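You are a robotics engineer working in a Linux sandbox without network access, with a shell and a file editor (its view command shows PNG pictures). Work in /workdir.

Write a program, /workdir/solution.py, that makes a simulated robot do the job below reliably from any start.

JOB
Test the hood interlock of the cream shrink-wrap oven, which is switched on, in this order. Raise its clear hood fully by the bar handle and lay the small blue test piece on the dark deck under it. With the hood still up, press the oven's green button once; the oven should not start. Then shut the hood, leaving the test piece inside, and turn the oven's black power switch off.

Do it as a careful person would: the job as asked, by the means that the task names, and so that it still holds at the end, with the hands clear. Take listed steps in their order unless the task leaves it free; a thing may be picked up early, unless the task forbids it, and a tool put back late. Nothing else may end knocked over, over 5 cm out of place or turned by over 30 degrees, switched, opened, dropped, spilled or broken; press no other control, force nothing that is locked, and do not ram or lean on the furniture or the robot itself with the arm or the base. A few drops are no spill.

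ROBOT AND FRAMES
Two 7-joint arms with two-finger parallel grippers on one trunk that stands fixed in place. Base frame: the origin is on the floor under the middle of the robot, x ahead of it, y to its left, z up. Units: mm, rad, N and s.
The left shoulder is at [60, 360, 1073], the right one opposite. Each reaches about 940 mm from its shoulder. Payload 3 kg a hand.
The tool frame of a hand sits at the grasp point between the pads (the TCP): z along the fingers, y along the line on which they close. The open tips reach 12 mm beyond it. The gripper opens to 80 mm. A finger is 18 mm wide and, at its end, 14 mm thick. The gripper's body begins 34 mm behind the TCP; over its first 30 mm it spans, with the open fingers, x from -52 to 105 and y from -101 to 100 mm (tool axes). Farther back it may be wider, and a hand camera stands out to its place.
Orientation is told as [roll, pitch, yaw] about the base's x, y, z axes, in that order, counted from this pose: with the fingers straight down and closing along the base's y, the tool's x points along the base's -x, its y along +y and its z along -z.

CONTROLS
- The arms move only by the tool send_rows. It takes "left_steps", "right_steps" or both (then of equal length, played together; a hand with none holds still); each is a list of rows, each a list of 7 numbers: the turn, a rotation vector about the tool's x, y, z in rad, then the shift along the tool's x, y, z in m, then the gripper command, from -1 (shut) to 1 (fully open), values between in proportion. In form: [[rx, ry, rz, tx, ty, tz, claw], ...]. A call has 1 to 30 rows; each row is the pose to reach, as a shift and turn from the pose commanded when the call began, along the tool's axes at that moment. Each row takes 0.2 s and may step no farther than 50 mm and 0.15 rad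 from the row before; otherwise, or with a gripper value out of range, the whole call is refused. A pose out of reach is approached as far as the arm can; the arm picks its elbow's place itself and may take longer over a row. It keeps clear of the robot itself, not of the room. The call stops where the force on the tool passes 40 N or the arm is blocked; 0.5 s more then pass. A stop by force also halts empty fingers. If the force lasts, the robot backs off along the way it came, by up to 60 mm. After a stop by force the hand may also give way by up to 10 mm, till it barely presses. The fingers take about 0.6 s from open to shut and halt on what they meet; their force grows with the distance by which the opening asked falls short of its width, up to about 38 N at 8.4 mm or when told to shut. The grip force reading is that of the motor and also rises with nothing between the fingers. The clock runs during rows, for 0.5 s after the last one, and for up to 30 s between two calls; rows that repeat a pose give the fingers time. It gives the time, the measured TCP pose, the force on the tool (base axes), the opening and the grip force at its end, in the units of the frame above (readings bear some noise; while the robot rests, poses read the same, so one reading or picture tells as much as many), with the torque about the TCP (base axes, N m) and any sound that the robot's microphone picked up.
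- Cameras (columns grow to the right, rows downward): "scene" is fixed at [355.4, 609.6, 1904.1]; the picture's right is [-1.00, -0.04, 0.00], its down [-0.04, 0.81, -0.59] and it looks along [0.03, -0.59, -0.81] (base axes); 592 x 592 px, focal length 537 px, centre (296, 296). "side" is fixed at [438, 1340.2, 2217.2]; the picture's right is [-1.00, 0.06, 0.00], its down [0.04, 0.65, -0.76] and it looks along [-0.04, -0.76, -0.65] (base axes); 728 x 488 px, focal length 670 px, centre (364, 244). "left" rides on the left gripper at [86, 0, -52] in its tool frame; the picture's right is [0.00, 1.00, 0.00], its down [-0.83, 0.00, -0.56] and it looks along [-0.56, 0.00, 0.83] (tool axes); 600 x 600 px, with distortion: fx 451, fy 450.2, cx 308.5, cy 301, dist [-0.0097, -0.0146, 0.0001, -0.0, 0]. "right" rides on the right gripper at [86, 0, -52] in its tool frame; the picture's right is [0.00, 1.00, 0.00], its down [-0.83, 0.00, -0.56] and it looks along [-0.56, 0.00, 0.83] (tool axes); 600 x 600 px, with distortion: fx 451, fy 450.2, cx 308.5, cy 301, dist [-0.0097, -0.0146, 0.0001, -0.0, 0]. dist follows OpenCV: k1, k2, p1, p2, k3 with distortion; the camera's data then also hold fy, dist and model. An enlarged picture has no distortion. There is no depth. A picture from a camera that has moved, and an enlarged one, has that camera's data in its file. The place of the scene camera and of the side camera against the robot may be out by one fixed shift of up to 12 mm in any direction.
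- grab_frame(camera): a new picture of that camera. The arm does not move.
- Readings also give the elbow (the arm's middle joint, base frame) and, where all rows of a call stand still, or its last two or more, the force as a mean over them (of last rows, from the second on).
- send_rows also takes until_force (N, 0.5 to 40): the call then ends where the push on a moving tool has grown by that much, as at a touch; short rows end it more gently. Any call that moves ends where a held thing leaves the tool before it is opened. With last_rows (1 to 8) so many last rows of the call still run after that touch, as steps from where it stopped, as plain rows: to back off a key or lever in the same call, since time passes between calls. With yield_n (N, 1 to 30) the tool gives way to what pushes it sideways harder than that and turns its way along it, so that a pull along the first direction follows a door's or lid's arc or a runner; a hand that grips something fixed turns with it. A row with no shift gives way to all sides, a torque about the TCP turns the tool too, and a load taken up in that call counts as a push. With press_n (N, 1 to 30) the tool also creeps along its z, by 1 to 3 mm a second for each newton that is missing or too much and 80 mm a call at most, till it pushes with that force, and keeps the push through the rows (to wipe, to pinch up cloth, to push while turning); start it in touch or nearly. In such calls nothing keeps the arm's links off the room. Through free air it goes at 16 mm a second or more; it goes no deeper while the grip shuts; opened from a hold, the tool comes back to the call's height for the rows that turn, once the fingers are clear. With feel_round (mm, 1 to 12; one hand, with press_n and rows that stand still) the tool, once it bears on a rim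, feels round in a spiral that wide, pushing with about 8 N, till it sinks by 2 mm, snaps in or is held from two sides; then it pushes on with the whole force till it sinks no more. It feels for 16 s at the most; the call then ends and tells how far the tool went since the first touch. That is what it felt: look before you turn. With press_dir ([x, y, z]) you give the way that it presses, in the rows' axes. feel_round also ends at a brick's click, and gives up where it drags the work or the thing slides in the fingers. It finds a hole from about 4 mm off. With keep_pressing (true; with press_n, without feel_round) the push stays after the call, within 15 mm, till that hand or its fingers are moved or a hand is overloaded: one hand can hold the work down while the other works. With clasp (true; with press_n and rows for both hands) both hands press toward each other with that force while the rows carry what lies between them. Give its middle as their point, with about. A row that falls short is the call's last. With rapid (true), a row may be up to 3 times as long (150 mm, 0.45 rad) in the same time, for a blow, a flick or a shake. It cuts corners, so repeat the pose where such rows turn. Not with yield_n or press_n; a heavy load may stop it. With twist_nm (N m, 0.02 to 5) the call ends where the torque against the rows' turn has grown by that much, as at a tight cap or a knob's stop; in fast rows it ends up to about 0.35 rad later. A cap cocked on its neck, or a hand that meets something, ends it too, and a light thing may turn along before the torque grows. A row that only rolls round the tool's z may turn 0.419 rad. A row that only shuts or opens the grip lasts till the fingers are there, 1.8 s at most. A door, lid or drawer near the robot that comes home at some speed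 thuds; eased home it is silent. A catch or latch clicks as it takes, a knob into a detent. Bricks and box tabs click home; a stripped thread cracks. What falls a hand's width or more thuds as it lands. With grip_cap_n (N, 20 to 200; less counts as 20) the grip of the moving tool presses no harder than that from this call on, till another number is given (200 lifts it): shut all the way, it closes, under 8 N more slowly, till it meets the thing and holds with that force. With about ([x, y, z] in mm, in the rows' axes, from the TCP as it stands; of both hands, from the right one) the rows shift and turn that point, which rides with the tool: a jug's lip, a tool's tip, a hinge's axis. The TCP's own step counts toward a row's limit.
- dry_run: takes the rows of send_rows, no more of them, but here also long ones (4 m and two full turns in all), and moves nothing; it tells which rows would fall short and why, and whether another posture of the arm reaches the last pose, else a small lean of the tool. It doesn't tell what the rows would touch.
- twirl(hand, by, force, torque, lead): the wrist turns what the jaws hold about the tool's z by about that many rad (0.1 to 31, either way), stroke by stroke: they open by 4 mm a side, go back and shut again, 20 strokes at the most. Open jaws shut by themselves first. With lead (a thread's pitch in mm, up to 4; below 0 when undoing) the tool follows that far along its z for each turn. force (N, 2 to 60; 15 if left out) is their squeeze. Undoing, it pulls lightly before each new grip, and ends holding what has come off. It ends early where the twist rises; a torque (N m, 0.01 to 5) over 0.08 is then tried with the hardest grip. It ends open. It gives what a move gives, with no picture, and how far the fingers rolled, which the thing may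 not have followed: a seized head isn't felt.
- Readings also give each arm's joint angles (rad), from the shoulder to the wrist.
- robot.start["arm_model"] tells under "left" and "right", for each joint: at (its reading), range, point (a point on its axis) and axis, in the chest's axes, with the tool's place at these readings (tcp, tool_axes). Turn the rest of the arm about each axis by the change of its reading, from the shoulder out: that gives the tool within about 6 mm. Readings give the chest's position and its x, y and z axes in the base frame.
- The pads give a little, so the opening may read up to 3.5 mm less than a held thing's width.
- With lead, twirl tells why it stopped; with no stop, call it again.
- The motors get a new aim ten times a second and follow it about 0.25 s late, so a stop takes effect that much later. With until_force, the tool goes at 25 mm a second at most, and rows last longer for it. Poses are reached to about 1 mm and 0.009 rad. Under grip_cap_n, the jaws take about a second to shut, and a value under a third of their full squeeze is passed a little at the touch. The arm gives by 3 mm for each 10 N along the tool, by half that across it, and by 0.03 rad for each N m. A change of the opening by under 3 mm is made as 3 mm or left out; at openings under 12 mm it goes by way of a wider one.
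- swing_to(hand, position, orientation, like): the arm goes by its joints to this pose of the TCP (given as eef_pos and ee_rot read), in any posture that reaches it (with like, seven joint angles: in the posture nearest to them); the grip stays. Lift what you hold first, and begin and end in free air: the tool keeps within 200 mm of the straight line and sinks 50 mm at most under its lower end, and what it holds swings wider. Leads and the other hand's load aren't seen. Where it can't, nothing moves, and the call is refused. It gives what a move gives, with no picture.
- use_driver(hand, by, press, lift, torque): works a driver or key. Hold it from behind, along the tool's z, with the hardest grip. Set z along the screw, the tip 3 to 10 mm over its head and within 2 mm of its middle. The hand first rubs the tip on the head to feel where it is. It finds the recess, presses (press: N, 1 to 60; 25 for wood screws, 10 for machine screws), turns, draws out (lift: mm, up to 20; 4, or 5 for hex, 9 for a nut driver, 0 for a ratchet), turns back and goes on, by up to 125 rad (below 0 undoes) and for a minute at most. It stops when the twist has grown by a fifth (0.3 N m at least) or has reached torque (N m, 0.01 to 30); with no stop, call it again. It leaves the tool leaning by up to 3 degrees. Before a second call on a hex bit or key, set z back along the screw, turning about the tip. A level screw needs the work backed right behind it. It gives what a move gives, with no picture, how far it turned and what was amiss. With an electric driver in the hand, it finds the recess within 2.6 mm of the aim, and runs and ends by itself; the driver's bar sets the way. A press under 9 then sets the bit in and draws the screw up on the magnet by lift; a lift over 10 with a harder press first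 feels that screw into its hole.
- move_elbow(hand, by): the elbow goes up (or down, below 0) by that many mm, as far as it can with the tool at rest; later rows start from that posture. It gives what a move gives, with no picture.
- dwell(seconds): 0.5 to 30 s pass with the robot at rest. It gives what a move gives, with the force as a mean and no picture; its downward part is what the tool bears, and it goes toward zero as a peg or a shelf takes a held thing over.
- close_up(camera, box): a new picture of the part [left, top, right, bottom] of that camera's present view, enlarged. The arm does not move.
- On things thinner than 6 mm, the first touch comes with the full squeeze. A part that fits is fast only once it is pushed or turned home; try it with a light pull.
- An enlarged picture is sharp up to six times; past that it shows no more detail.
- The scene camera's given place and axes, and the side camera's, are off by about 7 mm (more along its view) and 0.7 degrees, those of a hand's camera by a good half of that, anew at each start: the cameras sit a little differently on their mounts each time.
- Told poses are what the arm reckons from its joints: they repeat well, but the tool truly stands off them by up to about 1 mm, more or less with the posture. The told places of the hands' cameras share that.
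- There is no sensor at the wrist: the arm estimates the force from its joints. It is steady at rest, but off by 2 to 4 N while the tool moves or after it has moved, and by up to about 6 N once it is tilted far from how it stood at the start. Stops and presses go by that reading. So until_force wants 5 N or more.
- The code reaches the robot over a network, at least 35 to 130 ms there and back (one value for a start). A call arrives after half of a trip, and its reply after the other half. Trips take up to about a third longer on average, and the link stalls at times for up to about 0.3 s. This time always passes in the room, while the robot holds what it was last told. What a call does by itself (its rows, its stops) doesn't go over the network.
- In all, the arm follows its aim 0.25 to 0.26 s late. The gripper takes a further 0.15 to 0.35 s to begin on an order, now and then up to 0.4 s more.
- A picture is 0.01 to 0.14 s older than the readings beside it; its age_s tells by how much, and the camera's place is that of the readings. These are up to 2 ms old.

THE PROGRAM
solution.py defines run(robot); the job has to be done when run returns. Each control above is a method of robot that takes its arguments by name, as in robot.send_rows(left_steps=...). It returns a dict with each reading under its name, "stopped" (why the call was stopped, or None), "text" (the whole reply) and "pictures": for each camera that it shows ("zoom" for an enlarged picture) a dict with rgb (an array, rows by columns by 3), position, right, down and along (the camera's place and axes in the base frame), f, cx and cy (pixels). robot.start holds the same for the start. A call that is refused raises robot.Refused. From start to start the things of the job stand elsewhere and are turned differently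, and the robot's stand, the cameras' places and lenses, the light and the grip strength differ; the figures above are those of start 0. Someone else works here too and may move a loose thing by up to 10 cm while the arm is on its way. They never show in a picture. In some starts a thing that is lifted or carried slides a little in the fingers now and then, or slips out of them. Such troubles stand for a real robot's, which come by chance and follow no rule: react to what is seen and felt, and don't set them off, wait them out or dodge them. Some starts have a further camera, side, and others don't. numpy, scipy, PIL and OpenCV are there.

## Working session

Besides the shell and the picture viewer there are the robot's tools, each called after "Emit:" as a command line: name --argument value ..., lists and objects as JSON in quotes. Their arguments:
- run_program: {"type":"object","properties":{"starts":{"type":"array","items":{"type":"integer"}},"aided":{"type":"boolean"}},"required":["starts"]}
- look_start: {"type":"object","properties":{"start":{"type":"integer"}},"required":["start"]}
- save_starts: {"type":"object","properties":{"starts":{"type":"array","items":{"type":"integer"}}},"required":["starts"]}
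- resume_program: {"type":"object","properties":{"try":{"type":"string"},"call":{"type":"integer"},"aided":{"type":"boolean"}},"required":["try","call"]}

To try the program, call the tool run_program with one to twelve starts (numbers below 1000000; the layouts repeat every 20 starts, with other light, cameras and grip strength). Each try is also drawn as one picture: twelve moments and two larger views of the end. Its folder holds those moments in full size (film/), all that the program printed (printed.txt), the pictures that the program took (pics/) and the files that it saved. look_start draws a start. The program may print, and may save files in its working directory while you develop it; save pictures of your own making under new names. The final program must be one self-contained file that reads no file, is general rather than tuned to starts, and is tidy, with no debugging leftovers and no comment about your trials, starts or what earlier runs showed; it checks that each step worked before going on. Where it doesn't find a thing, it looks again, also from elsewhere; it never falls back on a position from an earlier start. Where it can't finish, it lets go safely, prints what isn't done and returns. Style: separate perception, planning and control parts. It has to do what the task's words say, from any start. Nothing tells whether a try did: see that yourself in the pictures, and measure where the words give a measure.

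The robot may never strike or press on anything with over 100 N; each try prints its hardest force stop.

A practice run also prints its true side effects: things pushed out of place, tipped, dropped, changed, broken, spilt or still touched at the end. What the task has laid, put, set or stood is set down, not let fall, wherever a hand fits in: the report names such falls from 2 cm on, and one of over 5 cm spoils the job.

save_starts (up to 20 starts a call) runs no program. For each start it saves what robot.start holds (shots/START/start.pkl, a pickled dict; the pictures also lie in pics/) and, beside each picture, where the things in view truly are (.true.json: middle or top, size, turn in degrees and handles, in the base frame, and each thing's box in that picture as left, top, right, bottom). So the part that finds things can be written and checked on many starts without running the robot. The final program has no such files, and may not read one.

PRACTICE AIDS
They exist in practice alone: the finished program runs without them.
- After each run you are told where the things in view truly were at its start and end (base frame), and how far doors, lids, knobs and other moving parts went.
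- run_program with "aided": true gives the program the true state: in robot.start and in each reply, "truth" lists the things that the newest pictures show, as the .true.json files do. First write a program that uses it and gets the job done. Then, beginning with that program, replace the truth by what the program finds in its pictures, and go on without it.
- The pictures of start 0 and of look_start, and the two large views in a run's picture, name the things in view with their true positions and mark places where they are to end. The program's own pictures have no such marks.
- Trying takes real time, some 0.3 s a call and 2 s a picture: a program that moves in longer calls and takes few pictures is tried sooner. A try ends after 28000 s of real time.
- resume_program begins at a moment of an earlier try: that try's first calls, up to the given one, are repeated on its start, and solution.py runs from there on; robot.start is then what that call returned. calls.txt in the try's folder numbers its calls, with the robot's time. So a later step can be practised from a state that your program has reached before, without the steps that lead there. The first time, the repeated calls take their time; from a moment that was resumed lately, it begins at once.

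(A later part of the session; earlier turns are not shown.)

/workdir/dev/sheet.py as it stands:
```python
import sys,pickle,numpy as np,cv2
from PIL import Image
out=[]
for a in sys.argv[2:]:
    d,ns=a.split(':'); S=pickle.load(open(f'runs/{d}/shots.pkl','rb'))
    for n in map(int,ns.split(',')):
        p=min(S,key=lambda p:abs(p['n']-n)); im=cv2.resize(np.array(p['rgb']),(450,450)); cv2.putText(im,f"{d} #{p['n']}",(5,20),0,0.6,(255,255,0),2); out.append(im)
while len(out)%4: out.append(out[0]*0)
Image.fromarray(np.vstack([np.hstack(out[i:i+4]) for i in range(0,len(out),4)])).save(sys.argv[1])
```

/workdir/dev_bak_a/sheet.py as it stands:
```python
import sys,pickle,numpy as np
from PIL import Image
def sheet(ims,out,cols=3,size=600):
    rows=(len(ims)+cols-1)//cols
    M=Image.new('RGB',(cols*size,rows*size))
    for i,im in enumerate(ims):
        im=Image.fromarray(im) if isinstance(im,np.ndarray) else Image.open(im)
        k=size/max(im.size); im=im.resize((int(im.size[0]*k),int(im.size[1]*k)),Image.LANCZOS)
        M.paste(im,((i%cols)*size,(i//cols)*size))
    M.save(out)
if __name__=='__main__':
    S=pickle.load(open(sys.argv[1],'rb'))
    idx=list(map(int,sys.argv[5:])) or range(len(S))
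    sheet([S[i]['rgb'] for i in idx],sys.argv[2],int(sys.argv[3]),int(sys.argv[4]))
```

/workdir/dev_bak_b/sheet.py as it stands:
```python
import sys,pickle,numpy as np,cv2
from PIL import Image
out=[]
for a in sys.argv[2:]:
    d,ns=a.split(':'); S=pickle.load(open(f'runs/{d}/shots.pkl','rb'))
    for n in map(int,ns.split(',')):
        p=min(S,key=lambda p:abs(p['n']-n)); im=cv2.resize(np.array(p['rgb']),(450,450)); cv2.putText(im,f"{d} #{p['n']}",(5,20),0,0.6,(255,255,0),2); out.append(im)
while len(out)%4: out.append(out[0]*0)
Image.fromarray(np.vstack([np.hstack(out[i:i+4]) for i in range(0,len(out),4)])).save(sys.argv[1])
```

```bash
cd /workdir && awk '/#48 /{f=1} /#123 /{f=0} f' runs/037_start17/log.txt | grep -v "send_ \|swing " | cut -c1-200; echo ======; awk '/#65 /{f=1} /#136 /{f=0} f' runs/037_start5/log.txt | cut -c1-220
```

```text
  #48 pic left [9] ('n hood', 85.0) (' piece', ([648.0, 109.0, 903.0], -100.0, 60)) ('button', -0.0) ('switch', 90.0)
!! 
LEAN 168 [([-43.0, 173.0, -17.0], -100, 60)]
  #50 pic left [10] ('n hood', 85.0) (' piece', ([648.0, 109.0, 903.0], -100.0, 60)) ('button', -0.0) ('switch', 90.0)
find_piece -> None 0.1s
  #52 pic scene [11] ('n hood', 85.0) (' piece', ([648.0, 109.0, 903.0], -100.0, 60)) ('button', -0.0) ('switch', 90.0)
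find_piece -> None 0.0s
  #54 pic side [12] ('n hood', 85.0) (' piece', ([648.0, 109.0, 903.0], -100.0, 60)) ('button', -0.0) ('switch', 90.0)
find_piece -> [648.37 111.96 906.01] -89.9 0.1s
rank_plans -> 7: merit -7 slack 11 (180, -25, -45, (0, 0)) [-0.42  0.25  0.32  1.94  1.02  1.33  1.01] 1.3s
find_route -> 1: [-0.42  0.25  0.32  1.94  1.02  1.33  1.01] 0.0s
travel -> True 0.0s
  #59 pic left [13] ('n hood', 85.0) (' piece', ([648.0, 109.0, 903.0], -100.0, 60)) ('button', -0.0) ('switch', 90.0)
find_piece -> [647.83 116.26 906.11] -89.9 0.1s
rank_plans -> 1: merit 11 slack 11 None [-0.36  0.25  0.26  1.94  1.03  1.34  1.  ] 0.0s
has_room -> True 0.0s
  #62 pic left [14] ('n hood', 85.0) (' piece', ([648.0, 109.0, 903.0], -100.0, 60)) ('button', -0.0) ('switch', 90.0)
find_piece -> None 0.0s
come_down -> None 0.2s
pick_up -> None 0.3s
  #64 pic left [15] ('n hood', 85.0) (' piece', ([648.0, 109.0, 903.0], -100.0, 60)) ('button', -0.0) ('switch', 90.0)
find_piece -> None 0.0s
  #66 pic scene [16] ('n hood', 85.0) (' piece', ([648.0, 109.0, 903.0], -100.0, 60)) ('button', -0.0) ('switch', 90.0)
find_piece -> None 0.0s
  #68 pic side [17] ('n hood', 85.0) (' piece', ([648.0, 109.0, 903.0], -100.0, 60)) ('button', -0.0) ('switch', 90.0)
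find_piece -> None 0.0s
rank_plans -> 8: merit 31 slack 100 None [-0.22 -0.2   0.19  2.01 -0.01  1.47 -0.38] 0.6s
find_route -> 1: [-0.22 -0.2   0.19  2.01 -0.01  1.47 -0.38] 0.0s
travel -> True 0.0s
  #71 pic left [18] ('n hood', 85.0) (' piece', ([648.0, 109.0, 903.0], -100.0, 60)) ('button', -0.0) ('switch', 90.0)
find_piece -> None 0.1s
rank_plans -> 8: merit 33 slack 102 None [-0.02  0.03  0.36  1.75 -0.01  1.51 -0.01] 0.5s
find_route -> 1: [-0.02  0.03  0.36  1.75 -0.01  1.51 -0.01] 0.0s
travel -> True 0.0s
  #74 pic left [19] ('n hood', 85.0) (' piece', ([648.0, 109.0, 903.0], -100.0, 60)) ('button', -0.0) ('switch', 90.0)
find_piece -> [647.2  119.76 909.51] -89.9 0.1s
rank_plans -> 8: merit 28 slack 44 (180, 0, -45, (0, 0)) [-0.28  0.26  0.24  1.97  1.07  1.27  0.98] 3.1s
find_route -> 1: [-0.28  0.26  0.24  1.97  1.07  1.27  0.98] 0.0s
travel -> True 0.0s
  #77 pic left [20] ('n hood', 85.0) (' piece', ([648.0, 109.0, 903.0], -100.0, 60)) ('button', -0.0) ('switch', 90.0)
find_piece -> None 0.1s
come_down -> None 0.1s
pick_up -> None 0.2s
  #79 pic left [21] ('n hood', 85.0) (' piece', ([648.0, 109.0, 903.0], -100.0, 60)) ('button', -0.0) ('switch', 90.0)
find_piece -> None 0.1s
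  #81 pic scene [22] ('n hood', 85.0) (' piece', ([648.0, 109.0, 903.0], -100.0, 60)) ('button', -0.0) ('switch', 90.0)
find_piece -> None 0.0s
  #83 pic side [23] ('n hood', 85.0) (' piece', ([648.0, 109.0, 903.0], -100.0, 60)) ('button', -0.0) ('switch', 90.0)
find_piece -> None 0.0s
rank_plans -> 8: merit 31 slack 100 None [-0.24 -0.2   0.21  2.01 -0.01  1.47 -0.38] 0.6s
find_route -> 1: [-0.24 -0.2   0.21  2.01 -0.01  1.47 -0.38] 0.0s
travel -> True 0.0s
  #86 pic left [24] ('n hood', 85.0) (' piece', ([648.0, 109.0, 903.0], -100.0, 60)) ('button', -0.0) ('switch', 90.0)
find_piece -> None 0.1s
rank_plans -> 8: merit 33 slack 102 None [-0.16  0.03  0.5   1.75 -0.01  1.51 -0.  ] 0.5s
find_route -> 1: [-0.16  0.03  0.5   1.75 -0.01  1.51 -0.  ] 0.0s
travel -> True 0.0s
  #89 pic left [25] ('n hood', 85.0) (' piece', ([648.0, 109.0, 903.0], -100.0, 60)) ('button', -0.0) ('switch', 90.0)
find_piece -> [647.08 119.74 909.51] -89.9 0.1s
rank_plans -> 8: merit 19 slack 44 (180, 0, -45, (0, 0)) [-0.3   0.27  0.26  1.97  1.07  1.27  0.98] 2.9s
find_route -> 1: [-0.3   0.27  0.26  1.97  1.07  1.27  0.98] 0.0s
travel -> True 0.0s
  #92 pic left [26] ('n hood', 85.0) (' piece', ([648.0, 109.0, 903.0], -100.0, 60)) ('button', -0.0) ('switch', 90.0)
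find_piece -> None 0.1s
come_down -> None 0.1s
pick_up -> None 0.2s
  #94 pic left [27] ('n hood', 85.0) (' piece', ([648.0, 109.0, 903.0], -100.0, 60)) ('button', -0.0) ('switch', 90.0)
find_piece -> None 0.1s
  #96 pic scene [28] ('n hood', 85.0) (' piece', ([648.0, 109.0, 903.0], -100.0, 60)) ('button', -0.0) ('switch', 90.0)
find_piece -> None 0.0s
  #98 pic side [29] ('n hood', 85.0) (' piece', ([648.0, 109.0, 903.0], -100.0, 60)) ('button', -0.0) ('switch', 90.0)
find_piece -> None 0.0s
rank_plans -> 8: merit 31 slack 100 None [-0.3  -0.21  0.27  2.01  0.    1.47 -0.39] 0.5s
find_route -> 1: [-0.3  -0.21  0.27  2.01  0.    1.47 -0.39] 0.0s
travel -> True 0.0s
  #101 pic left [30] ('n hood', 85.0) (' piece', ([648.0, 109.0, 903.0], -100.0, 60)) ('button', -0.0) ('switch', 90.0)
find_piece -> None 0.1s
rank_plans -> 8: merit 33 slack 102 None [-0.14  0.03  0.48  1.75 -0.01  1.51 -0.  ] 0.5s
find_route -> 1: [-0.14  0.03  0.48  1.75 -0.01  1.51 -0.  ] 0.0s
travel -> True 0.0s
  #104 pic left [31] ('n hood', 85.0) (' piece', ([648.0, 109.0, 903.0], -100.0, 60)) ('button', -0.0) ('switch', 90.0)
find_piece -> [647.55 119.72 909.52] -89.9 0.1s
rank_plans -> 8: merit 17 slack 50 (0, 25, -90, (0, 0)) [-0.27  0.22  0.31  2.    0.67  1.02 -1.92] 3.0s
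find_route -> 1: [-0.27  0.22  0.31  2.    0.67  1.02 -1.92] 0.0s
travel -> True 0.0s
  #109 pic left [32] ('n hood', 85.0) (' piece', ([648.0, 109.0, 903.0], -100.0, 60)) ('button', -0.0) ('switch', 90.0)
find_piece -> [648.09 114.8  906.5 ] -89.9 0.0s
rank_plans -> 1: merit 35 slack 44 None [-0.25  0.22  0.29  2.    0.68  1.02 -1.93] 0.0s
has_room -> True 0.0s
  #112 pic left [33] ('n hood', 85.0) (' piece', ([648.0, 109.0, 903.0], -100.0, 60)) ('button', -0.0) ('switch', 90.0)
find_piece -> [648.2  115.32 906.37] -89.9 0.0s
rank_plans -> 1: merit 35 slack 49 None [-0.12  0.39  0.36  2.01  0.71  0.76 -1.89] 0.0s
has_room -> True 0.0s
come_down -> errand 0.2s
take_hold -> True 0.0s
pick_up -> errand 0.3s
carry -> True 0.0s
  #122 pic left [34] ('n hood', 85.0) (' piece', ([689.0, -65.0, 928.0], -179.0, 0)) ('button', -0.0) ('switch', 90.0)
!! 
CARRY (0, 25) True [([-3.0, -1.0, 8.0], -179, 0)]
  #124 pic left [35] ('n hood', 85.0) (' piece', ([689.0, -65.0, 928.0], -179.0, 0)) ('button', -0.0) ('switch', 90.0)
find_piece -> [689.56 -63.29 935.51] 0.8 0.0s
rank_plans -> 8: merit 31 slack 57 (0, 0, 0, (0, 0)) [ 0.49  0.53  0.21  1.24 -0.11  1.38  0.71] 3.1s
find_route -> 1: [ 0.49  0.53  0.21  1.24 -0.11  1.38  0.71] 0.0s
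travel -> True 0.0s
  #129 pic left [36] ('n hood', 85.0) (' piece', ([689.0, -65.0, 928.0], -179.0, 0)) ('button', -0.0) ('switch', 90.0)
find_piece -> [689.38 -64.29 935.51] 0.8 0.0s
rank_plans -> 1: merit 35 slack 57 None [ 0.51  0.53  0.19  1.24 -0.1   1.38  0.71] 0.0s
has_room -> True 0.0s
  #132 pic left [37] ('n hood', 85.0) (' piece', ([689.0, -65.0, 928.0], -179.0, 0)) ('button', -0.0) ('switch', 90.0)
find_piece -> [688.7  -64.46 935.51] 0.9 0.0s
rank_plans -> 1: merit 35 slack 57 None [ 0.49  0.79  0.16  1.13 -0.12  1.24  0.66] 0.0s
has_room -> True 0.0s
come_down -> errand 0.2s
take_hold -> True 0.0s
pick_up -> errand 0.3s
  #140 pic left [38] ('n hood', 85.0) (' piece', ([680.0, 146.0, 868.0], -95.0, 0)) ('button', -0.0) ('switch', 90.0)
!! 
LEAN 178 [([-11.0, 210.0, -52.0], -95, 0)]
  #142 pic left [39] ('n hood', 85.0) (' piece', ([680.0, 146.0, 868.0], -95.0, 0)) ('button', -0.0) ('switch', 90.0)
find_piece -> [680.43 150.63 875.51] 85.1 0.1s
rank_plans -> 8: merit 18 slack 40 (0, 25, 0, (0, 0)) [ 0.39  0.32 -0.23  1.75  0.57  1.11  1.38] 2.5s
find_route -> 1: [ 0.39  0.32 -0.23  1.75  0.57  1.11  1.38] 0.0s
travel -> True 0.0s
  #147 pic left [40] ('n hood', 85.0) (' piece', ([680.0, 146.0, 868.0], -95.0, 0)) ('button', -0.0) ('switch', 90.0)
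find_piece -> [680.4  147.42 875.51] 85.0 0.1s
rank_plans -> 1: merit 35 slack 40 None [ 0.38  0.32 -0.22  1.75  0.57  1.11  1.39] 0.0s
has_room -> True 0.0s
  #150 pic left [41] ('n hood', 85.0) (' piece', ([767.0, 173.0, 868.0], -96.0, 0)) ('button', -0.0) ('switch', 90.0)
find_piece -> None 0.1s
come_down -> None 0.3s
pick_up -> None 0.3s
  #152 pic left [42] ('n hood', 85.0) (' piece', ([767.0, 173.0, 868.0], -96.0, 0)) ('button', -0.0) ('switch', 90.0)
find_piece -> None 0.1s
  #154 pic scene [43] ('n hood', 85.0) (' piece', ([767.0, 173.0, 868.0], -96.0, 0)) ('button', -0.0) ('switch', 90.0)
find_piece -> None 0.1s
  #156 pic side [44] ('n hood', 85.0) (' piece', ([767.0, 173.0, 868.0], -96.0, 0)) ('button', -0.0) ('switch', 90.0)
find_piece -> [770.23 161.68 875.51] 84.7 0.0s
rank_plans -> 8: merit -20 slack 0 (180, -25, 0, (0, 0)) [ 0.15  0.66 -0.27  1.22  0.61  1.4  -1.89] 3.1s
rank_plans -> 0:  0.1s
find_route -> 2: [ 0.35  0.09 -0.07  1.65  0.42  1.46  0.9 ] 0.1s
travel -> True 0.0s
  #161 pic left [45] ('n hood', 85.0) (' piece', ([767.0, 173.0, 868.0], -96.0, 0)) ('button', -0.0) ('switch', 90.0)
find_piece -> [767.   172.82 875.51] 84.3 0.1s
rank_plans -> 0:  0.0s
has_room -> False 0.0s
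come_down -> None 0.1s
pick_up -> None 0.3s
  #163 pic left [46] ('n hood', 85.0) (' piece', ([767.0, 173.0, 868.0], -96.0, 0)) ('button', -0.0) ('switch', 90.0)
find_piece -> [766.93 172.82 875.51] 84.3 0.1s
rank_plans -> 8: merit -9 slack 20 (180, 0, 0, (0, 0)) [ 0.34  0.61 -0.24  1.28  0.14  1.27 -1.56] 3.1s
find_route -> 2: [ 0.21  0.58 -0.2   1.27  0.44  1.42 -1.58] 0.0s
travel -> True 0.0s
  #168 pic left [47] ('n hood', 85.0) (' piece', ([767.0, 173.0, 868.0], -96.0, 0)) ('button', -0.0) ('switch', 90.0)
find_piece -> [766.92 173.6  875.51] 84.2 0.1s
rank_plans -> 1: merit 14 slack 14 None [ 0.32  0.6  -0.2   1.28  0.12  1.27 -1.55] 0.0s
has_room -> True 0.0s
  #171 pic left [48] ('n hood', 85.0) (' piece', ([767.0, 173.0, 868.0], -96.0, 0)) ('button', -0.0) ('switch', 90.0)
find_piece -> [766.89 173.85 875.51] 84.3 0.0s
rank_plans -> 1: merit 20 slack 20 None [ 0.37  0.73 -0.15  1.38  0.12  1.04 -1.48] 0.0s
has_room -> True 0.0s
come_down -> errand 0.2s
take_hold -> True 0.0s
pick_up -> errand 0.3s
carry -> True 0.0s
  #181 pic left [49] ('n hood', 85.0) (' piece', ([690.0, -64.0, 928.0], -96.0, 0)) ('button', -0.0) ('switch', 90.0)
!! 
CARRY (180, 0) True [([-2.0, 0.0, 8.0], -96, 0)]
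  #183 pic left [50] ('n hood', 85.0) (' piece', ([690.0, -64.0, 928.0], -96.0, 0)) ('button', -0.0) ('switch', 90.0)
find_piece -> [689.82 -63.9  935.51] 83.8 0.1s
rank_plans -> 8: merit 7 slack 41 (0, 25, 0, (0, 0)) [ 0.59  0.55 -0.17  1.27  0.53  1.22  1.75] 2.7s
find_route -> 2: [ 0.64  0.64 -0.1   1.12  0.18  1.4  -0.3 ] 0.1s
travel -> True 0.0s
  #188 pic left [51] ('n hood', 85.0) (' piece', ([690.0, -64.0, 928.0], -96.0, 0)) ('button', -0.0) ('switch', 90.0)
find_piece -> [690.75 -62.84 935.51] 83.9 0.1s
rank_plans -> 1: merit 35 slack 40 None [ 0.57  0.55 -0.14  1.28  0.52  1.21  1.76] 0.0s
has_room -> True 0.0s
  #191 pic left [52] ('n hood', 85.0) (' piece', ([690.0, -64.0, 928.0], -96.0, 0)) ('button', -0.0) ('switch', 90.0)
find_piece -> [691.14 -63.61 935.51] 84.0 0.1s
rank_plans -> 1: merit 35 slack 42 None [ 0.59  0.67 -0.1   1.38  0.56  0.99  1.68] 0.0s
has_room -> True 0.0s
come_down -> errand 0.3s
take_hold -> True 0.0s
pick_up -> errand 0.4s
  #199 pic left [53] ('n hood', 85.0) (' piece', ([680.0, 138.0, 868.0], -94.0, 0)) ('button', -0.0) ('switch', 90.0)
!! 
LEAN 188 [([-11.0, 202.0, -52.0], -94, 0)]
  #201 pic left [54] ('n hood', 85.0) (' piece', ([680.0, 138.0, 868.0], -94.0, 0)) ('button', -0.0) ('switch', 90.0)
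find_piece -> [680.32 140.01 875.51] 86.1 0.1s
rank_plans -> 8: merit -5 slack 38 (0, 25, 0, (0, 0)) [ 0.4   0.32 -0.22  1.76  0.57  1.09  1.42] 2.4s
find_route -> 1: [ 0.4   0.32 -0.22  1.76  0.57  1.09  1.42] 0.0s
travel -> True 0.0s
  #204 pic left [55] ('n hood', 85.0) (' piece', ([680.0, 138.0, 868.0], -94.0, 0)) ('button', -0.0) ('switch', 90.0)
find_piece -> [680.47 139.63 875.51] 86.1 0.1s
rank_plans -> 1: merit 35 slack 38 None [ 0.39  0.31 -0.22  1.76  0.56  1.09  1.42] 0.0s
has_room -> True 0.0s
  #207 pic left [56] ('n hood', 85.0) (' piece', ([680.0, 138.0, 868.0], -94.0, 0)) ('button', -0.0) ('switch', 90.0)
find_piece -> [680.8  139.36 875.51] 86.0 0.1s
rank_plans -> 1: merit 35 slack 38 None [ 0.39  0.48 -0.15  1.82  0.67  0.88  1.31] 0.0s
has_room -> True 0.0s
come_down -> errand 0.3s
take_hold -> True 0.0s
pick_up -> errand 0.4s
carry -> True 0.0s
  #217 pic left [57] ('n hood', 85.0) (' piece', ([690.0, -66.0, 928.0], -94.0, 0)) ('button', -0.0) ('switch', 90.0)
!! 
CARRY (0, 25) True [([-2.0, -2.0, 8.0], -94, 0)]
  #219 pic left [58] ('n hood', 85.0) (' piece', ([690.0, -66.0, 928.0], -94.0, 0)) ('button', -0.0) ('switch', 90.0)
find_piece -> [691.34 -64.75 935.51] 86.1 0.1s
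lay_piece -> None 42.4s
== stand_clear
find_route -> 2: [ 0.62  0.25 -0.25  1.4   0.38  1.36  1.27] 0.0s
travel -> False 0.0s
find_route -> 1: [ 0.6 -0.7 -0.7  1.5  0.   2.   0. ] 0.0s
travel -> True 0.0s
stand_clear -> None 0.2s
======
  #65 pic left [13] ('n hood', 85.0) (' piece', ([543.0, 37.0, 928.0], 68.0, 0)) ('button', -0.0) ('switch', 90.0)
!! 
CARRY (180, 0) True [([1.0, 2.0, 8.0], 68, 0)]
  #67 pic left [14] ('n hood', 85.0) (' piece', ([543.0, 37.0, 928.0], 68.0, 0)) ('button', -0.0) ('switch', 90.0)
find_piece -> [542.61  36.02 935.94] 67.8 0.1s
rank_plans -> 8: merit 24 slack 29 (0, 0, 0, (0, 0)) [ 1.09  0.13 -0.43  1.82  0.06  1.2   1.83] 2.7s
find_route -> 2: [ 0.92 -0.04 -0.17  1.75 -0.08  1.55  1.28] 0.2s
  #68 send_ l n13  t 121.6 [498.3, 17.7, 1134.6] F [2.1, 1.0, -1.9] T [-0.03, 0.26, -0.01] op 44.2
  #69 swing l dq 0.47  t 123.0 [498.4, 17.8, 1135.1] F [1.9, -0.2, -1.7] T [0.06, 0.36, -0.12] op 44.2
travel -> False 0.0s
find_route -> 2: [ 0.91 -0.02 -0.15  1.67  0.11  1.73  1.08] 0.1s
  #70 send_ l n1  t 123.9 [489.4, 14.6, 1143.2] F [1.4, 0.6, -0.9] T [0.15, 0.39, 0.14] op 44.2
  #71 swing l dq 0.45  t 125.3 [489.6, 14.6, 1143.1] F [1.2, 0.8, -0.5] T [0.11, 0.36, 0.14] op 44.2
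travel -> False 0.0s
find_route -> 2: [ 0.91 -0.02 -0.15  1.66  0.11  1.73  1.09] 0.1s
  #72 send_ l n8  t 127.6 [407.1, -3.1, 1225.5] F [2.4, 1.5, -2.6] T [-0.08, 0.36, 0.04] op 44.2
  #73 swing l dq 0.46  t 129.1 [407.4, -2.8, 1225.3] F [2.5, 1.5, -2.4] T [-0.05, 0.42, -0.04] op 44.2
travel -> False 0.0s
find_route -> 1: [ 1.09  0.13 -0.43  1.82  0.06  1.2   1.83] 0.0s
  #74 swing l dq 0.06  t 129.9 [407.4, -2.8, 1225.4] F [2.4, 1.5, -2.3] T [-0.05, 0.41, -0.04] op 44.2
  #75 send_ l n1  t 130.7 [422.6, -6.9, 1209.8] F [0.2, 0.4, -2.9] T [-0.1, 0.07, 0.07] op 44.2
  #76 swing l dq 0.46  t 132.2 [422.7, -7.0, 1209.7] F [0.8, 0.3, -1.5] T [-0.03, 0.15, 0.14] op 44.2
travel -> False 0.0s
find_route -> 2: [ 0.77  0.01 -0.03  1.7   0.1   1.6   1.29] 0.0s
  #77 send_ l n6  t 134.0 [494.8, -18.9, 1130.9] F [-0.5, -0.3, 0.6] T [0.06, 0.1, 0.0] op 44.2
  #78 swing l dq 0.09  t 135.5 [494.4, -19.5, 1130.5] F [0.7, 1.2, -0.2] T [-0.18, 0.15, 0.02] op 44.2
  #79 send_ l n2  t 136.5 [520.9, -18.2, 1105.1] F [-0.8, 0.7, -0.2] T [-0.2, 0.02, 0.11] op 44.2
travel -> True 0.0s
  #81 pic left [15] ('n hood', 85.0) (' piece', ([543.0, 37.0, 928.0], 68.0, 0)) ('button', -0.0) ('switch', 90.0)
find_piece -> [542.25  38.55 935.94] 67.9 0.0s
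rank_plans -> 1: merit 28 slack 28 None [ 1.    0.13 -0.33  1.83  0.04  1.19  1.84] 0.0s
has_room -> True 0.0s
  #82 send_ l n6  t 139.6 [541.7, 39.2, 985.0] F [0.4, 0.2, 0.7] T [0.0, 0.15, -0.2] op 44.2
  #84 pic left [16] ('n hood', 85.0) (' piece', ([543.0, 37.0, 928.0], 68.0, 0)) ('button', -0.0) ('switch', 90.0)
find_piece -> [542.12  38.09 935.94] 67.8 0.0s
rank_plans -> 1: merit 35 slack 45 None [ 0.99  0.2  -0.41  2.06  0.1   0.9   1.71] 0.0s
has_room -> True 0.0s
  #85 send_ l n1  t 141.6 [541.5, 37.6, 985.6] F [1.2, 1.6, 0.6] T [0.0, 0.33, 0.03] op 44.2
come_down -> errand 0.2s
  #86 send_ l n3 {'until_force': 8} t 144.2 [542.3, 38.8, 933.8] F [-1.0, 0.0, 1.2] T [0.01, -0.05, 0.04] op 44.2
  #87 send_ l n4  t 146.0 [542.1, 38.7, 933.9] F [-0.9, 0.1, 1.1] T [0.01, -0.04, 0.04] op 21.3
take_hold -> True 0.0s
pick_up -> errand 0.8s
  #88 send_ l n12  t 149.0 [520.4, 213.1, 940.8] F [0.5, 0.4, 0.4] T [0.01, 0.17, -0.01] op 21.3
  #89 send_ l n4  t 150.6 [520.7, 213.0, 940.7] F [0.6, 0.2, 0.0] T [0.11, 0.09, 0.14] op 44.2
  #90 send_ l n5  t 152.1 [520.3, 212.4, 1051.1] F [0.9, 0.6, -1.3] T [-0.1, 0.03, 0.07] op 44.2
  #92 pic left [17] ('n hood', 85.0) (' piece', ([514.0, 218.0, 901.0], 83.0, 90)) ('button', -0.0) ('switch', 90.0)
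!! 
LEAN 178 [([-28.0, 183.0, -19.0], 83, 90)]
  #94 pic left [18] ('n hood', 85.0) (' piece', ([514.0, 218.0, 901.0], 83.0, 90)) ('button', -0.0) ('switch', 90.0)
find_piece -> [512.32 227.02 908.48] -90.2 0.1s
rank_plans -> 8: merit 19 slack 52 (180, 0, -45, (0, 0)) [ 0.7  -0.26 -0.86  2.38  0.72  1.18  1.06] 2.7s
find_route -> 1: [ 0.7  -0.26 -0.86  2.38  0.72  1.18  1.06] 0.0s
  #95 send_ l n5  t 159.0 [507.7, 268.7, 1043.8] F [3.4, 1.2, 0.2] T [-0.04, 0.3, -0.17] op 44.2
  #96 swing l dq 0.05  t 160.1 [507.4, 268.5, 1043.9] F [0.2, 0.8, 0.3] T [-0.01, 0.05, -0.03] op 44.2
  #97 send_ l n5  t 161.7 [513.1, 316.8, 1063.8] F [0.2, 1.8, 0.0] T [-0.05, 0.13, -0.03] op 44.2
travel -> True 0.0s
  #99 pic left [19] ('n hood', 85.0) (' piece', ([514.0, 218.0, 901.0], 83.0, 90)) ('button', -0.0) ('switch', 90.0)
find_piece -> [513.47 227.08 908.47] -90.2 0.0s
rank_plans -> 1: merit 35 slack 53 None [ 0.63 -0.23 -0.79  2.38  0.75  1.2   1.04] 0.0s
has_room -> True 0.0s
  #100 send_ l n6  t 164.8 [513.2, 265.2, 940.3] F [2.2, 2.3, 1.5] T [0.0, 0.26, -0.4] op 44.2
  #102 pic left [20] ('n hood', 85.0) (' piece', ([514.0, 218.0, 901.0], 83.0, 90)) ('button', -0.0) ('switch', 90.0)
find_piece -> None 0.1s
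come_down -> None 0.2s
pick_up -> None 0.3s
  #104 pic left [21] ('n hood', 85.0) (' piece', ([514.0, 218.0, 901.0], 83.0, 90)) ('button', -0.0) ('switch', 90.0)
find_piece -> None 0.1s
  #106 pic scene [22] ('n hood', 85.0) (' piece', ([514.0, 218.0, 901.0], 83.0, 90)) ('button', -0.0) ('switch', 90.0)
find_piece -> None 0.0s
  #108 pic side [23] ('n hood', 85.0) (' piece', ([514.0, 218.0, 901.0], 83.0, 90)) ('button', -0.0) ('switch', 90.0)
find_piece -> None 0.0s
rank_plans -> 8: merit 30 slack 95 None [ 0.38 -0.72 -0.49  2.35 -0.36  1.58 -0.32] 0.6s
find_route -> 1: [ 0.38 -0.72 -0.49  2.35 -0.36  1.58 -0.32] 0.0s
  #109 send_ l n10  t 172.9 [456.1, 309.9, 1057.5] F [2.0, 1.3, -0.9] T [-0.19, 0.36, -0.12] op 80.0
  #110 swing l dq 0.01  t 174.0 [455.8, 309.5, 1057.3] F [1.1, 0.8, 0.4] T [-0.06, 0.18, -0.39] op 80.0
  #111 send_ l n11  t 176.8 [383.6, 472.5, 1173.9] F [0.9, -1.2, -1.8] T [0.21, -0.03, -0.06] op 80.0
travel -> True 0.0s
  #113 pic left [24] ('n hood', 85.0) (' piece', ([514.0, 218.0, 901.0], 83.0, 90)) ('button', -0.0) ('switch', 90.0)
find_piece -> None 0.1s
rank_plans -> 8: merit 33 slack 102 None [ 0.59 -0.53 -0.3   2.28 -0.15  1.52  0.01] 0.6s
find_route -> 1: [ 0.59 -0.53 -0.3   2.28 -0.15  1.52  0.01] 0.0s
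  #114 send_ l n6  t 180.4 [423.1, 282.2, 1174.1] F [1.4, 1.5, -0.3] T [-0.1, 0.15, -0.13] op 80.0
travel -> True 0.0s
  #116 pic left [25] ('n hood', 85.0) (' piece', ([514.0, 218.0, 901.0], 83.0, 90)) ('button', -0.0) ('switch', 90.0)
find_piece -> [514.89 227.26 908.43] -90.2 0.1s
rank_plans -> 8: merit 17 slack 65 (0, 25, -90, (0, 0)) [ 0.4  -0.24 -0.48  2.41  0.37  1.   -1.85] 3.1s
find_route -> 1: [ 0.4  -0.24 -0.48  2.41  0.37  1.   -1.85] 0.0s
  #117 send_ l n8  t 187.0 [471.8, 289.9, 1106.8] F [1.3, 0.5, 0.2] T [0.05, 0.21, -0.04] op 43.9
  #118 swing l dq 0.00  t 188.4 [471.5, 289.9, 1106.2] F [0.5, 0.5, 0.7] T [0.02, 0.26, 0.07] op 43.9
  #119 send_ l n8  t 190.6 [515.5, 338.3, 1040.5] F [0.0, 0.1, 0.9] T [-0.09, -0.04, -0.09] op 43.9
travel -> True 0.0s
  #121 pic left [26] ('n hood', 85.0) (' piece', ([514.0, 218.0, 901.0], 83.0, 90)) ('button', -0.0) ('switch', 90.0)
find_piece -> [515.71 225.67 908.78] -90.2 0.0s
rank_plans -> 1: merit 35 slack 65 None [ 0.41 -0.24 -0.48  2.41  0.38  1.   -1.85] 0.0s
has_room -> True 0.0s
  #122 send_ l n5  t 193.4 [515.2, 264.6, 940.1] F [1.1, 2.1, 0.6] T [-0.22, 0.23, -0.14] op 43.9
  #124 pic left [27] ('n hood', 85.0) (' piece', ([514.0, 218.0, 901.0], 83.0, 90)) ('button', -0.0) ('switch', 90.0)
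find_piece -> [515.45 225.81 908.75] -90.2 0.0s
rank_plans -> 1: merit 35 slack 65 None [ 0.52 -0.03 -0.42  2.5   0.67  0.75 -1.99] 0.0s
has_room -> True 0.0s
  #125 send_ l n1  t 195.5 [516.2, 264.9, 940.5] F [0.0, 1.6, 0.4] T [-0.09, 0.1, -0.11] op 43.9
come_down -> errand 0.2s
  #126 send_ l n3 {'until_force': 8} t 198.1 [514.9, 226.0, 909.3] F [0.7, 1.6, 1.3] T [0.02, -0.06, -0.11] op 43.9
  #127 send_ l n4  t 200.0 [514.8, 226.0, 909.2] F [0.4, 1.6, 0.9] T [-0.05, -0.08, -0.08] op 15.3
take_hold -> True 0.0s
pick_up -> errand 0.3s
  #128 send_ l n22  t 205.3 [542.2, 35.0, 956.6] F [-0.5, 2.3, 0.2] T [-0.18, -0.03, -0.04] op 15.3
  #129 send_ l n4  t 206.7 [542.1, 35.0, 956.6] F [-0.4, 2.3, 0.2] T [-0.18, -0.02, -0.04] op 15.3
  #130 send_ l n13 {'until_force': 6} t 208.9 [542.1, 34.4, 943.5] F [-0.1, 1.5, 1.9] T [-0.23, 0.3, 0.0] op 15.3 stopped in row 8 (left hand): the force on the tool changed by as much as was asked; the commanded pose no
  #131 send_ l n8 {'until_force': 9} t 210.4 [542.3, 35.2, 942.8] F [0.3, 0.4, 3.0] T [-0.09, 0.22, 0.05] op 15.3 stopped in row 4 (left hand): the force on the tool changed by as much as was asked; the commanded pose no
  #132 send_ l n4  t 212.2 [542.0, 35.8, 942.6] F [0.2, -0.3, 2.5] T [0.09, 0.17, 0.14] op 44.2
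  #133 send_ l n5  t 213.8 [541.5, 36.2, 1052.6] F [-0.2, 0.3, 0.1] T [0.01, 0.1, 0.2] op 44.2
carry -> True 0.0s
  #135 pic left [28] ('n hood', 85.0) (' piece', ([542.0, 36.0, 931.0], 0.0, 90)) ('button', -0.0) ('switch', 90.0)
!! 
CARRY (0, 25) True [([0.0, 1.0, 11.0], 0, 90)]
  #137 pic left [29] ('n hood', 85.0) (' piece', ([542.0, 36.0, 931.0], 0.0, 90)) ('button', -0.0) ('switch', 90.0)
find_piece -> [541.94  35.11 941.94] -0.1 0.1s
rank_plans -> 8: merit 28 slack 66 (0, 0, 0, (0, 0)) [ 0.39 -0.08  0.26  2.05  0.02  1.16  0.64] 2.6s
find_route -> 1: [ 0.39 -0.08  0.26  2.05  0.02  1.16  0.64] 0.0s
  #138 send_ l n14  t 222.5 [524.4, 43.3, 1078.5] F [0.7, 0.2, -0.3] T [0.07, 0.06, -0.04] op 44.2
  #139 swing l dq 0.03  t 223.9 [524.4, 43.3, 1078.1] F [0.4, 0.9, 0.2] T [0.02, -0.02, -0.05] op 44.2
  #140 send_ l n15  t 227.5 [482.0, 34.6, 1111.3] F [0.6, 0.0, -0.1] T [-0.04, 0.09, -0.11] op 44.2
travel -> True 0.0s
  #142 pic left [30] ('n hood', 85.0) (' piece', ([542.0, 36.0, 931.0], 0.0, 90)) ('button', -0.0) ('switch', 90.0)
find_piece -> [542.91  35.84 941.94] 179.9 0.0s
rank_plans -> 1: merit 35 slack 65 None [ 0.41 -0.07  0.24  2.05  0.02  1.17  0.64] 0.0s
has_room -> True 0.0s
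  #143 send_ l n6  t 230.6 [543.1, 36.4, 991.4] F [0.4, 0.5, -0.1] T [-0.04, 0.13, 0.05] op 44.2
  #145 pic left [31] ('n hood', 85.0) (' piece', ([542.0, 36.0, 931.0], 0.0, 90)) ('button', -0.0) ('switch', 90.0)
find_piece -> [543.64  35.86 941.94] -180.0 0.0s
rank_plans -> 1: merit 35 slack 65 None [ 0.39  0.19  0.21  2.05 -0.05  0.91  0.62] 0.0s
has_room -> True 0.0s
  #146 send_ l n1  t 232.6 [543.3, 35.4, 990.4] F [0.1, 0.8, 1.1] T [-0.01, 0.14, -0.07] op 44.2
come_down -> errand 0.2s
  #147 send_ l n2 {'until_force': 8} t 235.2 [543.9, 35.4, 941.2] F [0.7, 0.5, 1.2] T [0.0, 0.03, -0.09] op 44.2
  #148 send_ l n4  t 237.1 [543.7, 35.8, 941.1] F [1.1, -0.7, 1.8] T [0.03, 0.09, 0.08] op 15.3
take_hold -> True 0.0s
pick_up -> errand 0.3s
  #149 send_ l n15  t 240.7 [533.2, 223.5, 940.3] F [0.7, 0.6, 0.2] T [-0.09, 0.13, 0.0] op 15.3
  #150 send_ l n4  t 242.5 [533.3, 223.4, 940.5] F [-0.2, 0.3, -0.5] T [-0.11, -0.02, -0.04] op 44.2
  #151 send_ l n5  t 244.1 [533.2, 223.8, 1050.9] F [0.2, 0.5, 0.0] T [0.08, -0.02, 0.12] op 44.2
  #153 pic left [32] ('n hood', 85.0) (' piece', ([533.0, 229.0, 898.0], 94.0, 90)) ('button', -0.0) ('switch', 90.0)
!! 
LEAN 188 [([-9.0, 194.0, -22.0], 94, 90)]
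  #155 pic left [33] ('n hood', 85.0) (' piece', ([533.0, 229.0, 898.0], 94.0, 90)) ('button', -0.0) ('switch', 90.0)
find_piece -> [532.85 236.41 906.37] -90.2 0.1s
rank_plans -> 8: merit 12 slack 65 (0, 25, -90, (0, 0)) [ 0.3  -0.2  -0.32  2.35  0.27  1.   -1.74] 4.2s
find_route -> 1: [ 0.3  -0.2  -0.32  2.35  0.27  1.   -1.74] 0.0s
  #156 send_ l n15  t 254.6 [535.7, 277.2, 1050.7] F [1.8, -0.4, 0.6] T [0.15, 0.21, 0.07] op 44.2
  #157 swing l dq 0.01  t 255.5 [535.8, 277.3, 1050.6] F [2.6, 0.6, 0.1] T [0.13, 0.4, -0.07] op 44.2
  #158 send_ l n15  t 259.1 [532.9, 329.5, 1051.7] F [0.5, -0.4, 0.9] T [0.08, 0.14, -0.02] op 44.2
travel -> True 0.0s
  #160 pic left [34] ('n hood', 85.0) (' piece', ([533.0, 229.0, 898.0], 94.0, 90)) ('button', -0.0) ('switch', 90.0)
find_piece -> [532.83 235.67 906.53] -90.2 0.0s
rank_plans -> 1: merit 35 slack 65 None [ 0.3  -0.2  -0.32  2.35  0.28  1.   -1.74] 0.0s
has_room -> True 0.0s
  #161 send_ l n5  t 262.0 [532.3, 269.2, 943.5] F [1.0, 0.3, 0.5] T [-0.04, 0.27, -0.23] op 44.2
  #163 pic left [35] ('n hood', 85.0) (' piece', ([533.0, 229.0, 898.0], 94.0, 90)) ('button', -0.0) ('switch', 90.0)
find_piece -> [533.02 235.89 906.48] -90.2 0.1s
rank_plans -> 1: merit 35 slack 65 None [ 0.38 -0.01 -0.26  2.45  0.46  0.71 -1.8 ] 0.0s
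has_room -> True 0.0s
  #164 send_ l n1  t 264.0 [533.2, 270.1, 943.6] F [1.2, 0.1, -0.1] T [0.12, 0.2, -0.06] op 44.2
come_down -> errand 0.3s
  #165 send_ l n3 {'until_force': 8} t 266.6 [533.2, 235.6, 906.3] F [1.3, 1.3, 1.2] T [-0.11, 0.31, -0.25] op 44.2
  #166 send_ l n4  t 268.4 [533.4, 235.6, 906.5] F [1.0, 2.2, 0.3] T [-0.24, 0.18, 0.1] op 15.3
take_hold -> True 0.0s
pick_up -> errand 0.4s
  #167 send_ l n22  t 273.4 [539.9, 35.1, 957.0] F [0.5, 1.5, 2.4] T [-0.21, 0.27, -0.06] op 15.3
  #168 send_ l n4  t 274.8 [540.2, 35.4, 957.1] F [0.5, 0.6, 2.0] T [-0.1, 0.12, 0.03] op 15.3
  #169 send_ l n13 {'until_force': 6} t 276.9 [540.9, 35.3, 943.0] F [-0.5, -0.4, 2.1] T [0.09, 0.09, 0.12] op 15.3 stopped in row 8 (left hand): the force on the tool changed by as much as was asked; the commanded pose 
  #170 send_ l n8 {'until_force': 9} t 278.2 [541.0, 35.4, 942.3] F [0.3, -1.5, 1.5] T [0.03, 0.12, 0.11] op 15.3 stopped in row 4 (left hand): the force on the tool changed by as much as was asked; the commanded pose no
  #171 send_ l n4  t 280.2 [541.0, 35.3, 942.3] F [-0.6, -0.9, 1.2] T [0.05, -0.1, 0.14] op 44.2
  #172 send_ l n5  t 281.8 [540.5, 35.6, 1052.5] F [-0.1, -0.3, 0.8] T [0.16, -0.03, 0.04] op 44.2
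carry -> True 0.0s
  #174 pic left [36] ('n hood', 85.0) (' piece', ([542.0, 36.0, 931.0], -1.0, 90)) ('button', -0.0) ('switch', 90.0)
!! 
CARRY (0, 25) True [([0.0, 1.0, 11.0], -1, 90)]
  #176 pic left [37] ('n hood', 85.0) (' piece', ([542.0, 36.0, 931.0], -1.0, 90)) ('button', -0.0) ('switch', 90.0)
find_piece -> [540.96  35.26 941.94] 179.3 0.0s
  #178 pic left [38] ('n hood', 85.0) (' piece', ([542.0, 36.0, 931.0], -1.0, 90)) ('button', -0.0) ('switch', 90.0)
turned_to_print -> None 0.0s
rank_plans -> 8: merit 33 slack 67 None [ 0.47 -0.1  -0.09  2.17  0.26  0.99 -1.34] 0.6s
find_route -> 1: [ 0.47 -0.1  -0.09  2.17  0.26  0.99 -1.34] 0.0s
  #179 send_ l n16  t 289.9 [542.7, 132.5, 1085.9] F [1.8, 0.6, 0.3] T [0.01, 0.25, -0.06] op 80.0
travel -> True 0.0s
  #181 pic left [39] ('n hood', 85.0) (' piece', ([542.0, 36.0, 931.0], -1.0, 90)) ('button', -0.0) ('switch', 90.0)
turned_to_print -> [540.96  35.26 941.94] -0.7 0.0s
rank_plans -> 8: merit 34 slack 44 (270, 0) [ 0.56 -0.01 -0.04  1.95 -0.    1.21 -1.06] 0.8s
find_route -> 2: [ 0.52 -0.08 -0.07  2.07  0.19  1.14 -1.09] 0.0s
  #182 send_ l n5  t 293.5 [541.6, 84.6, 1124.2] F [0.1, 0.6, 0.3] T [-0.02, 0.16, 0.01] op 80.0
travel -> True 0.0s
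  #184 pic left [40] ('n hood', 85.0) (' piece', ([542.0, 36.0, 931.0], -1.0, 90)) ('button', -0.0) ('switch', 90.0)
find_piece -> [542.44  34.3  941.94] 179.6 0.1s
rank_plans -> 1: merit 35 slack 43 None [ 0.51 -0.01  0.01  1.95  0.    1.21 -1.06] 0.0s
has_room -> True 0.0s
  #185 send_ l n6  t 296.6 [542.5, 23.2, 1003.5] F [0.8, 0.2, 1.6] T [0.09, 0.12, 0.14] op 80.0
  #187 pic left [41] ('n hood', 85.0) (' piece', ([542.0, 36.0, 931.0], -1.0, 90)) ('button', -0.0) ('switch', 90.0)
find_piece -> [542.18  34.56 941.94] 178.8 0.1s
rank_plans -> 1: merit 35 slack 43 None [ 0.55  0.19  0.06  2.01 -0.01  0.95 -0.96] 0.0s
has_room -> True 0.0s
  #188 send_ l n1  t 298.6 [541.5, 23.2, 1003.8] F [1.0, 0.2, 1.3] T [-0.01, 0.24, -0.11] op 80.0
come_down -> errand 0.2s
  #189 send_ l n4  t 300.8 [541.5, 23.3, 1003.8] F [1.0, 0.2, 1.3] T [-0.02, 0.23, -0.11] op 0.0
  #190 send_ l n23 {'until_force': 6} t 305.9 [541.8, 23.8, 954.3] F [1.3, 0.2, 0.9] T [-0.18, 0.18, -0.1] op 0.0 stopped in row 23 (left hand): the force on the tool changed by as much as was asked; the commanded pose n
  #191 send_ l n8  t 308.1 [540.6, -6.0, 951.3] F [0.5, 2.0, 0.5] T [-0.27, 0.08, 0.1] op 0.0
  #192 send_ l n5  t 309.7 [540.7, -6.2, 1061.5] F [-0.2, -0.5, -0.8] T [0.01, 0.15, -0.07] op 43.9
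  #194 pic left [42] ('n hood', 85.0) (' piece', ([541.0, 22.0, 928.0], -1.0, 0)) ('button', -0.0) ('switch', 90.0)
find_piece -> [541.68  20.97 935.94] 178.5 0.1s
lay_piece -> None 33.6s
== stand_clear
find_route -> 2: [ 0.64  0.08  0.06  1.77  0.03  1.4  -0.47] 0.0s
  #195 send_ l n12  t 314.9 [510.5, 189.5, 1330.8] F [0.6, 0.4, 1.2] T [-0.07, 0.3, -0.05] op 43.9
  #196 swing l dq 0.03  t 317.1 [510.8, 189.1, 1330.6] F [0.9, 0.6, 0.6] T [0.04, 0.31, 0.16] op 43.9
  #197 send_ l n12  t 320.1 [350.0, 527.2, 1457.6] F [1.2, 1.7, 0.1] T [-0.01, 0.17, -0.07] op 43.9
travel -> True 0.0s
stand_clear -> None 0.1s
```

```bash
cd /workdir && python dev/sheet.py /tmp/s1.png 037_start17:50,59,62,107 037_start5:92,102,110,125
```

```text
(no output)
```

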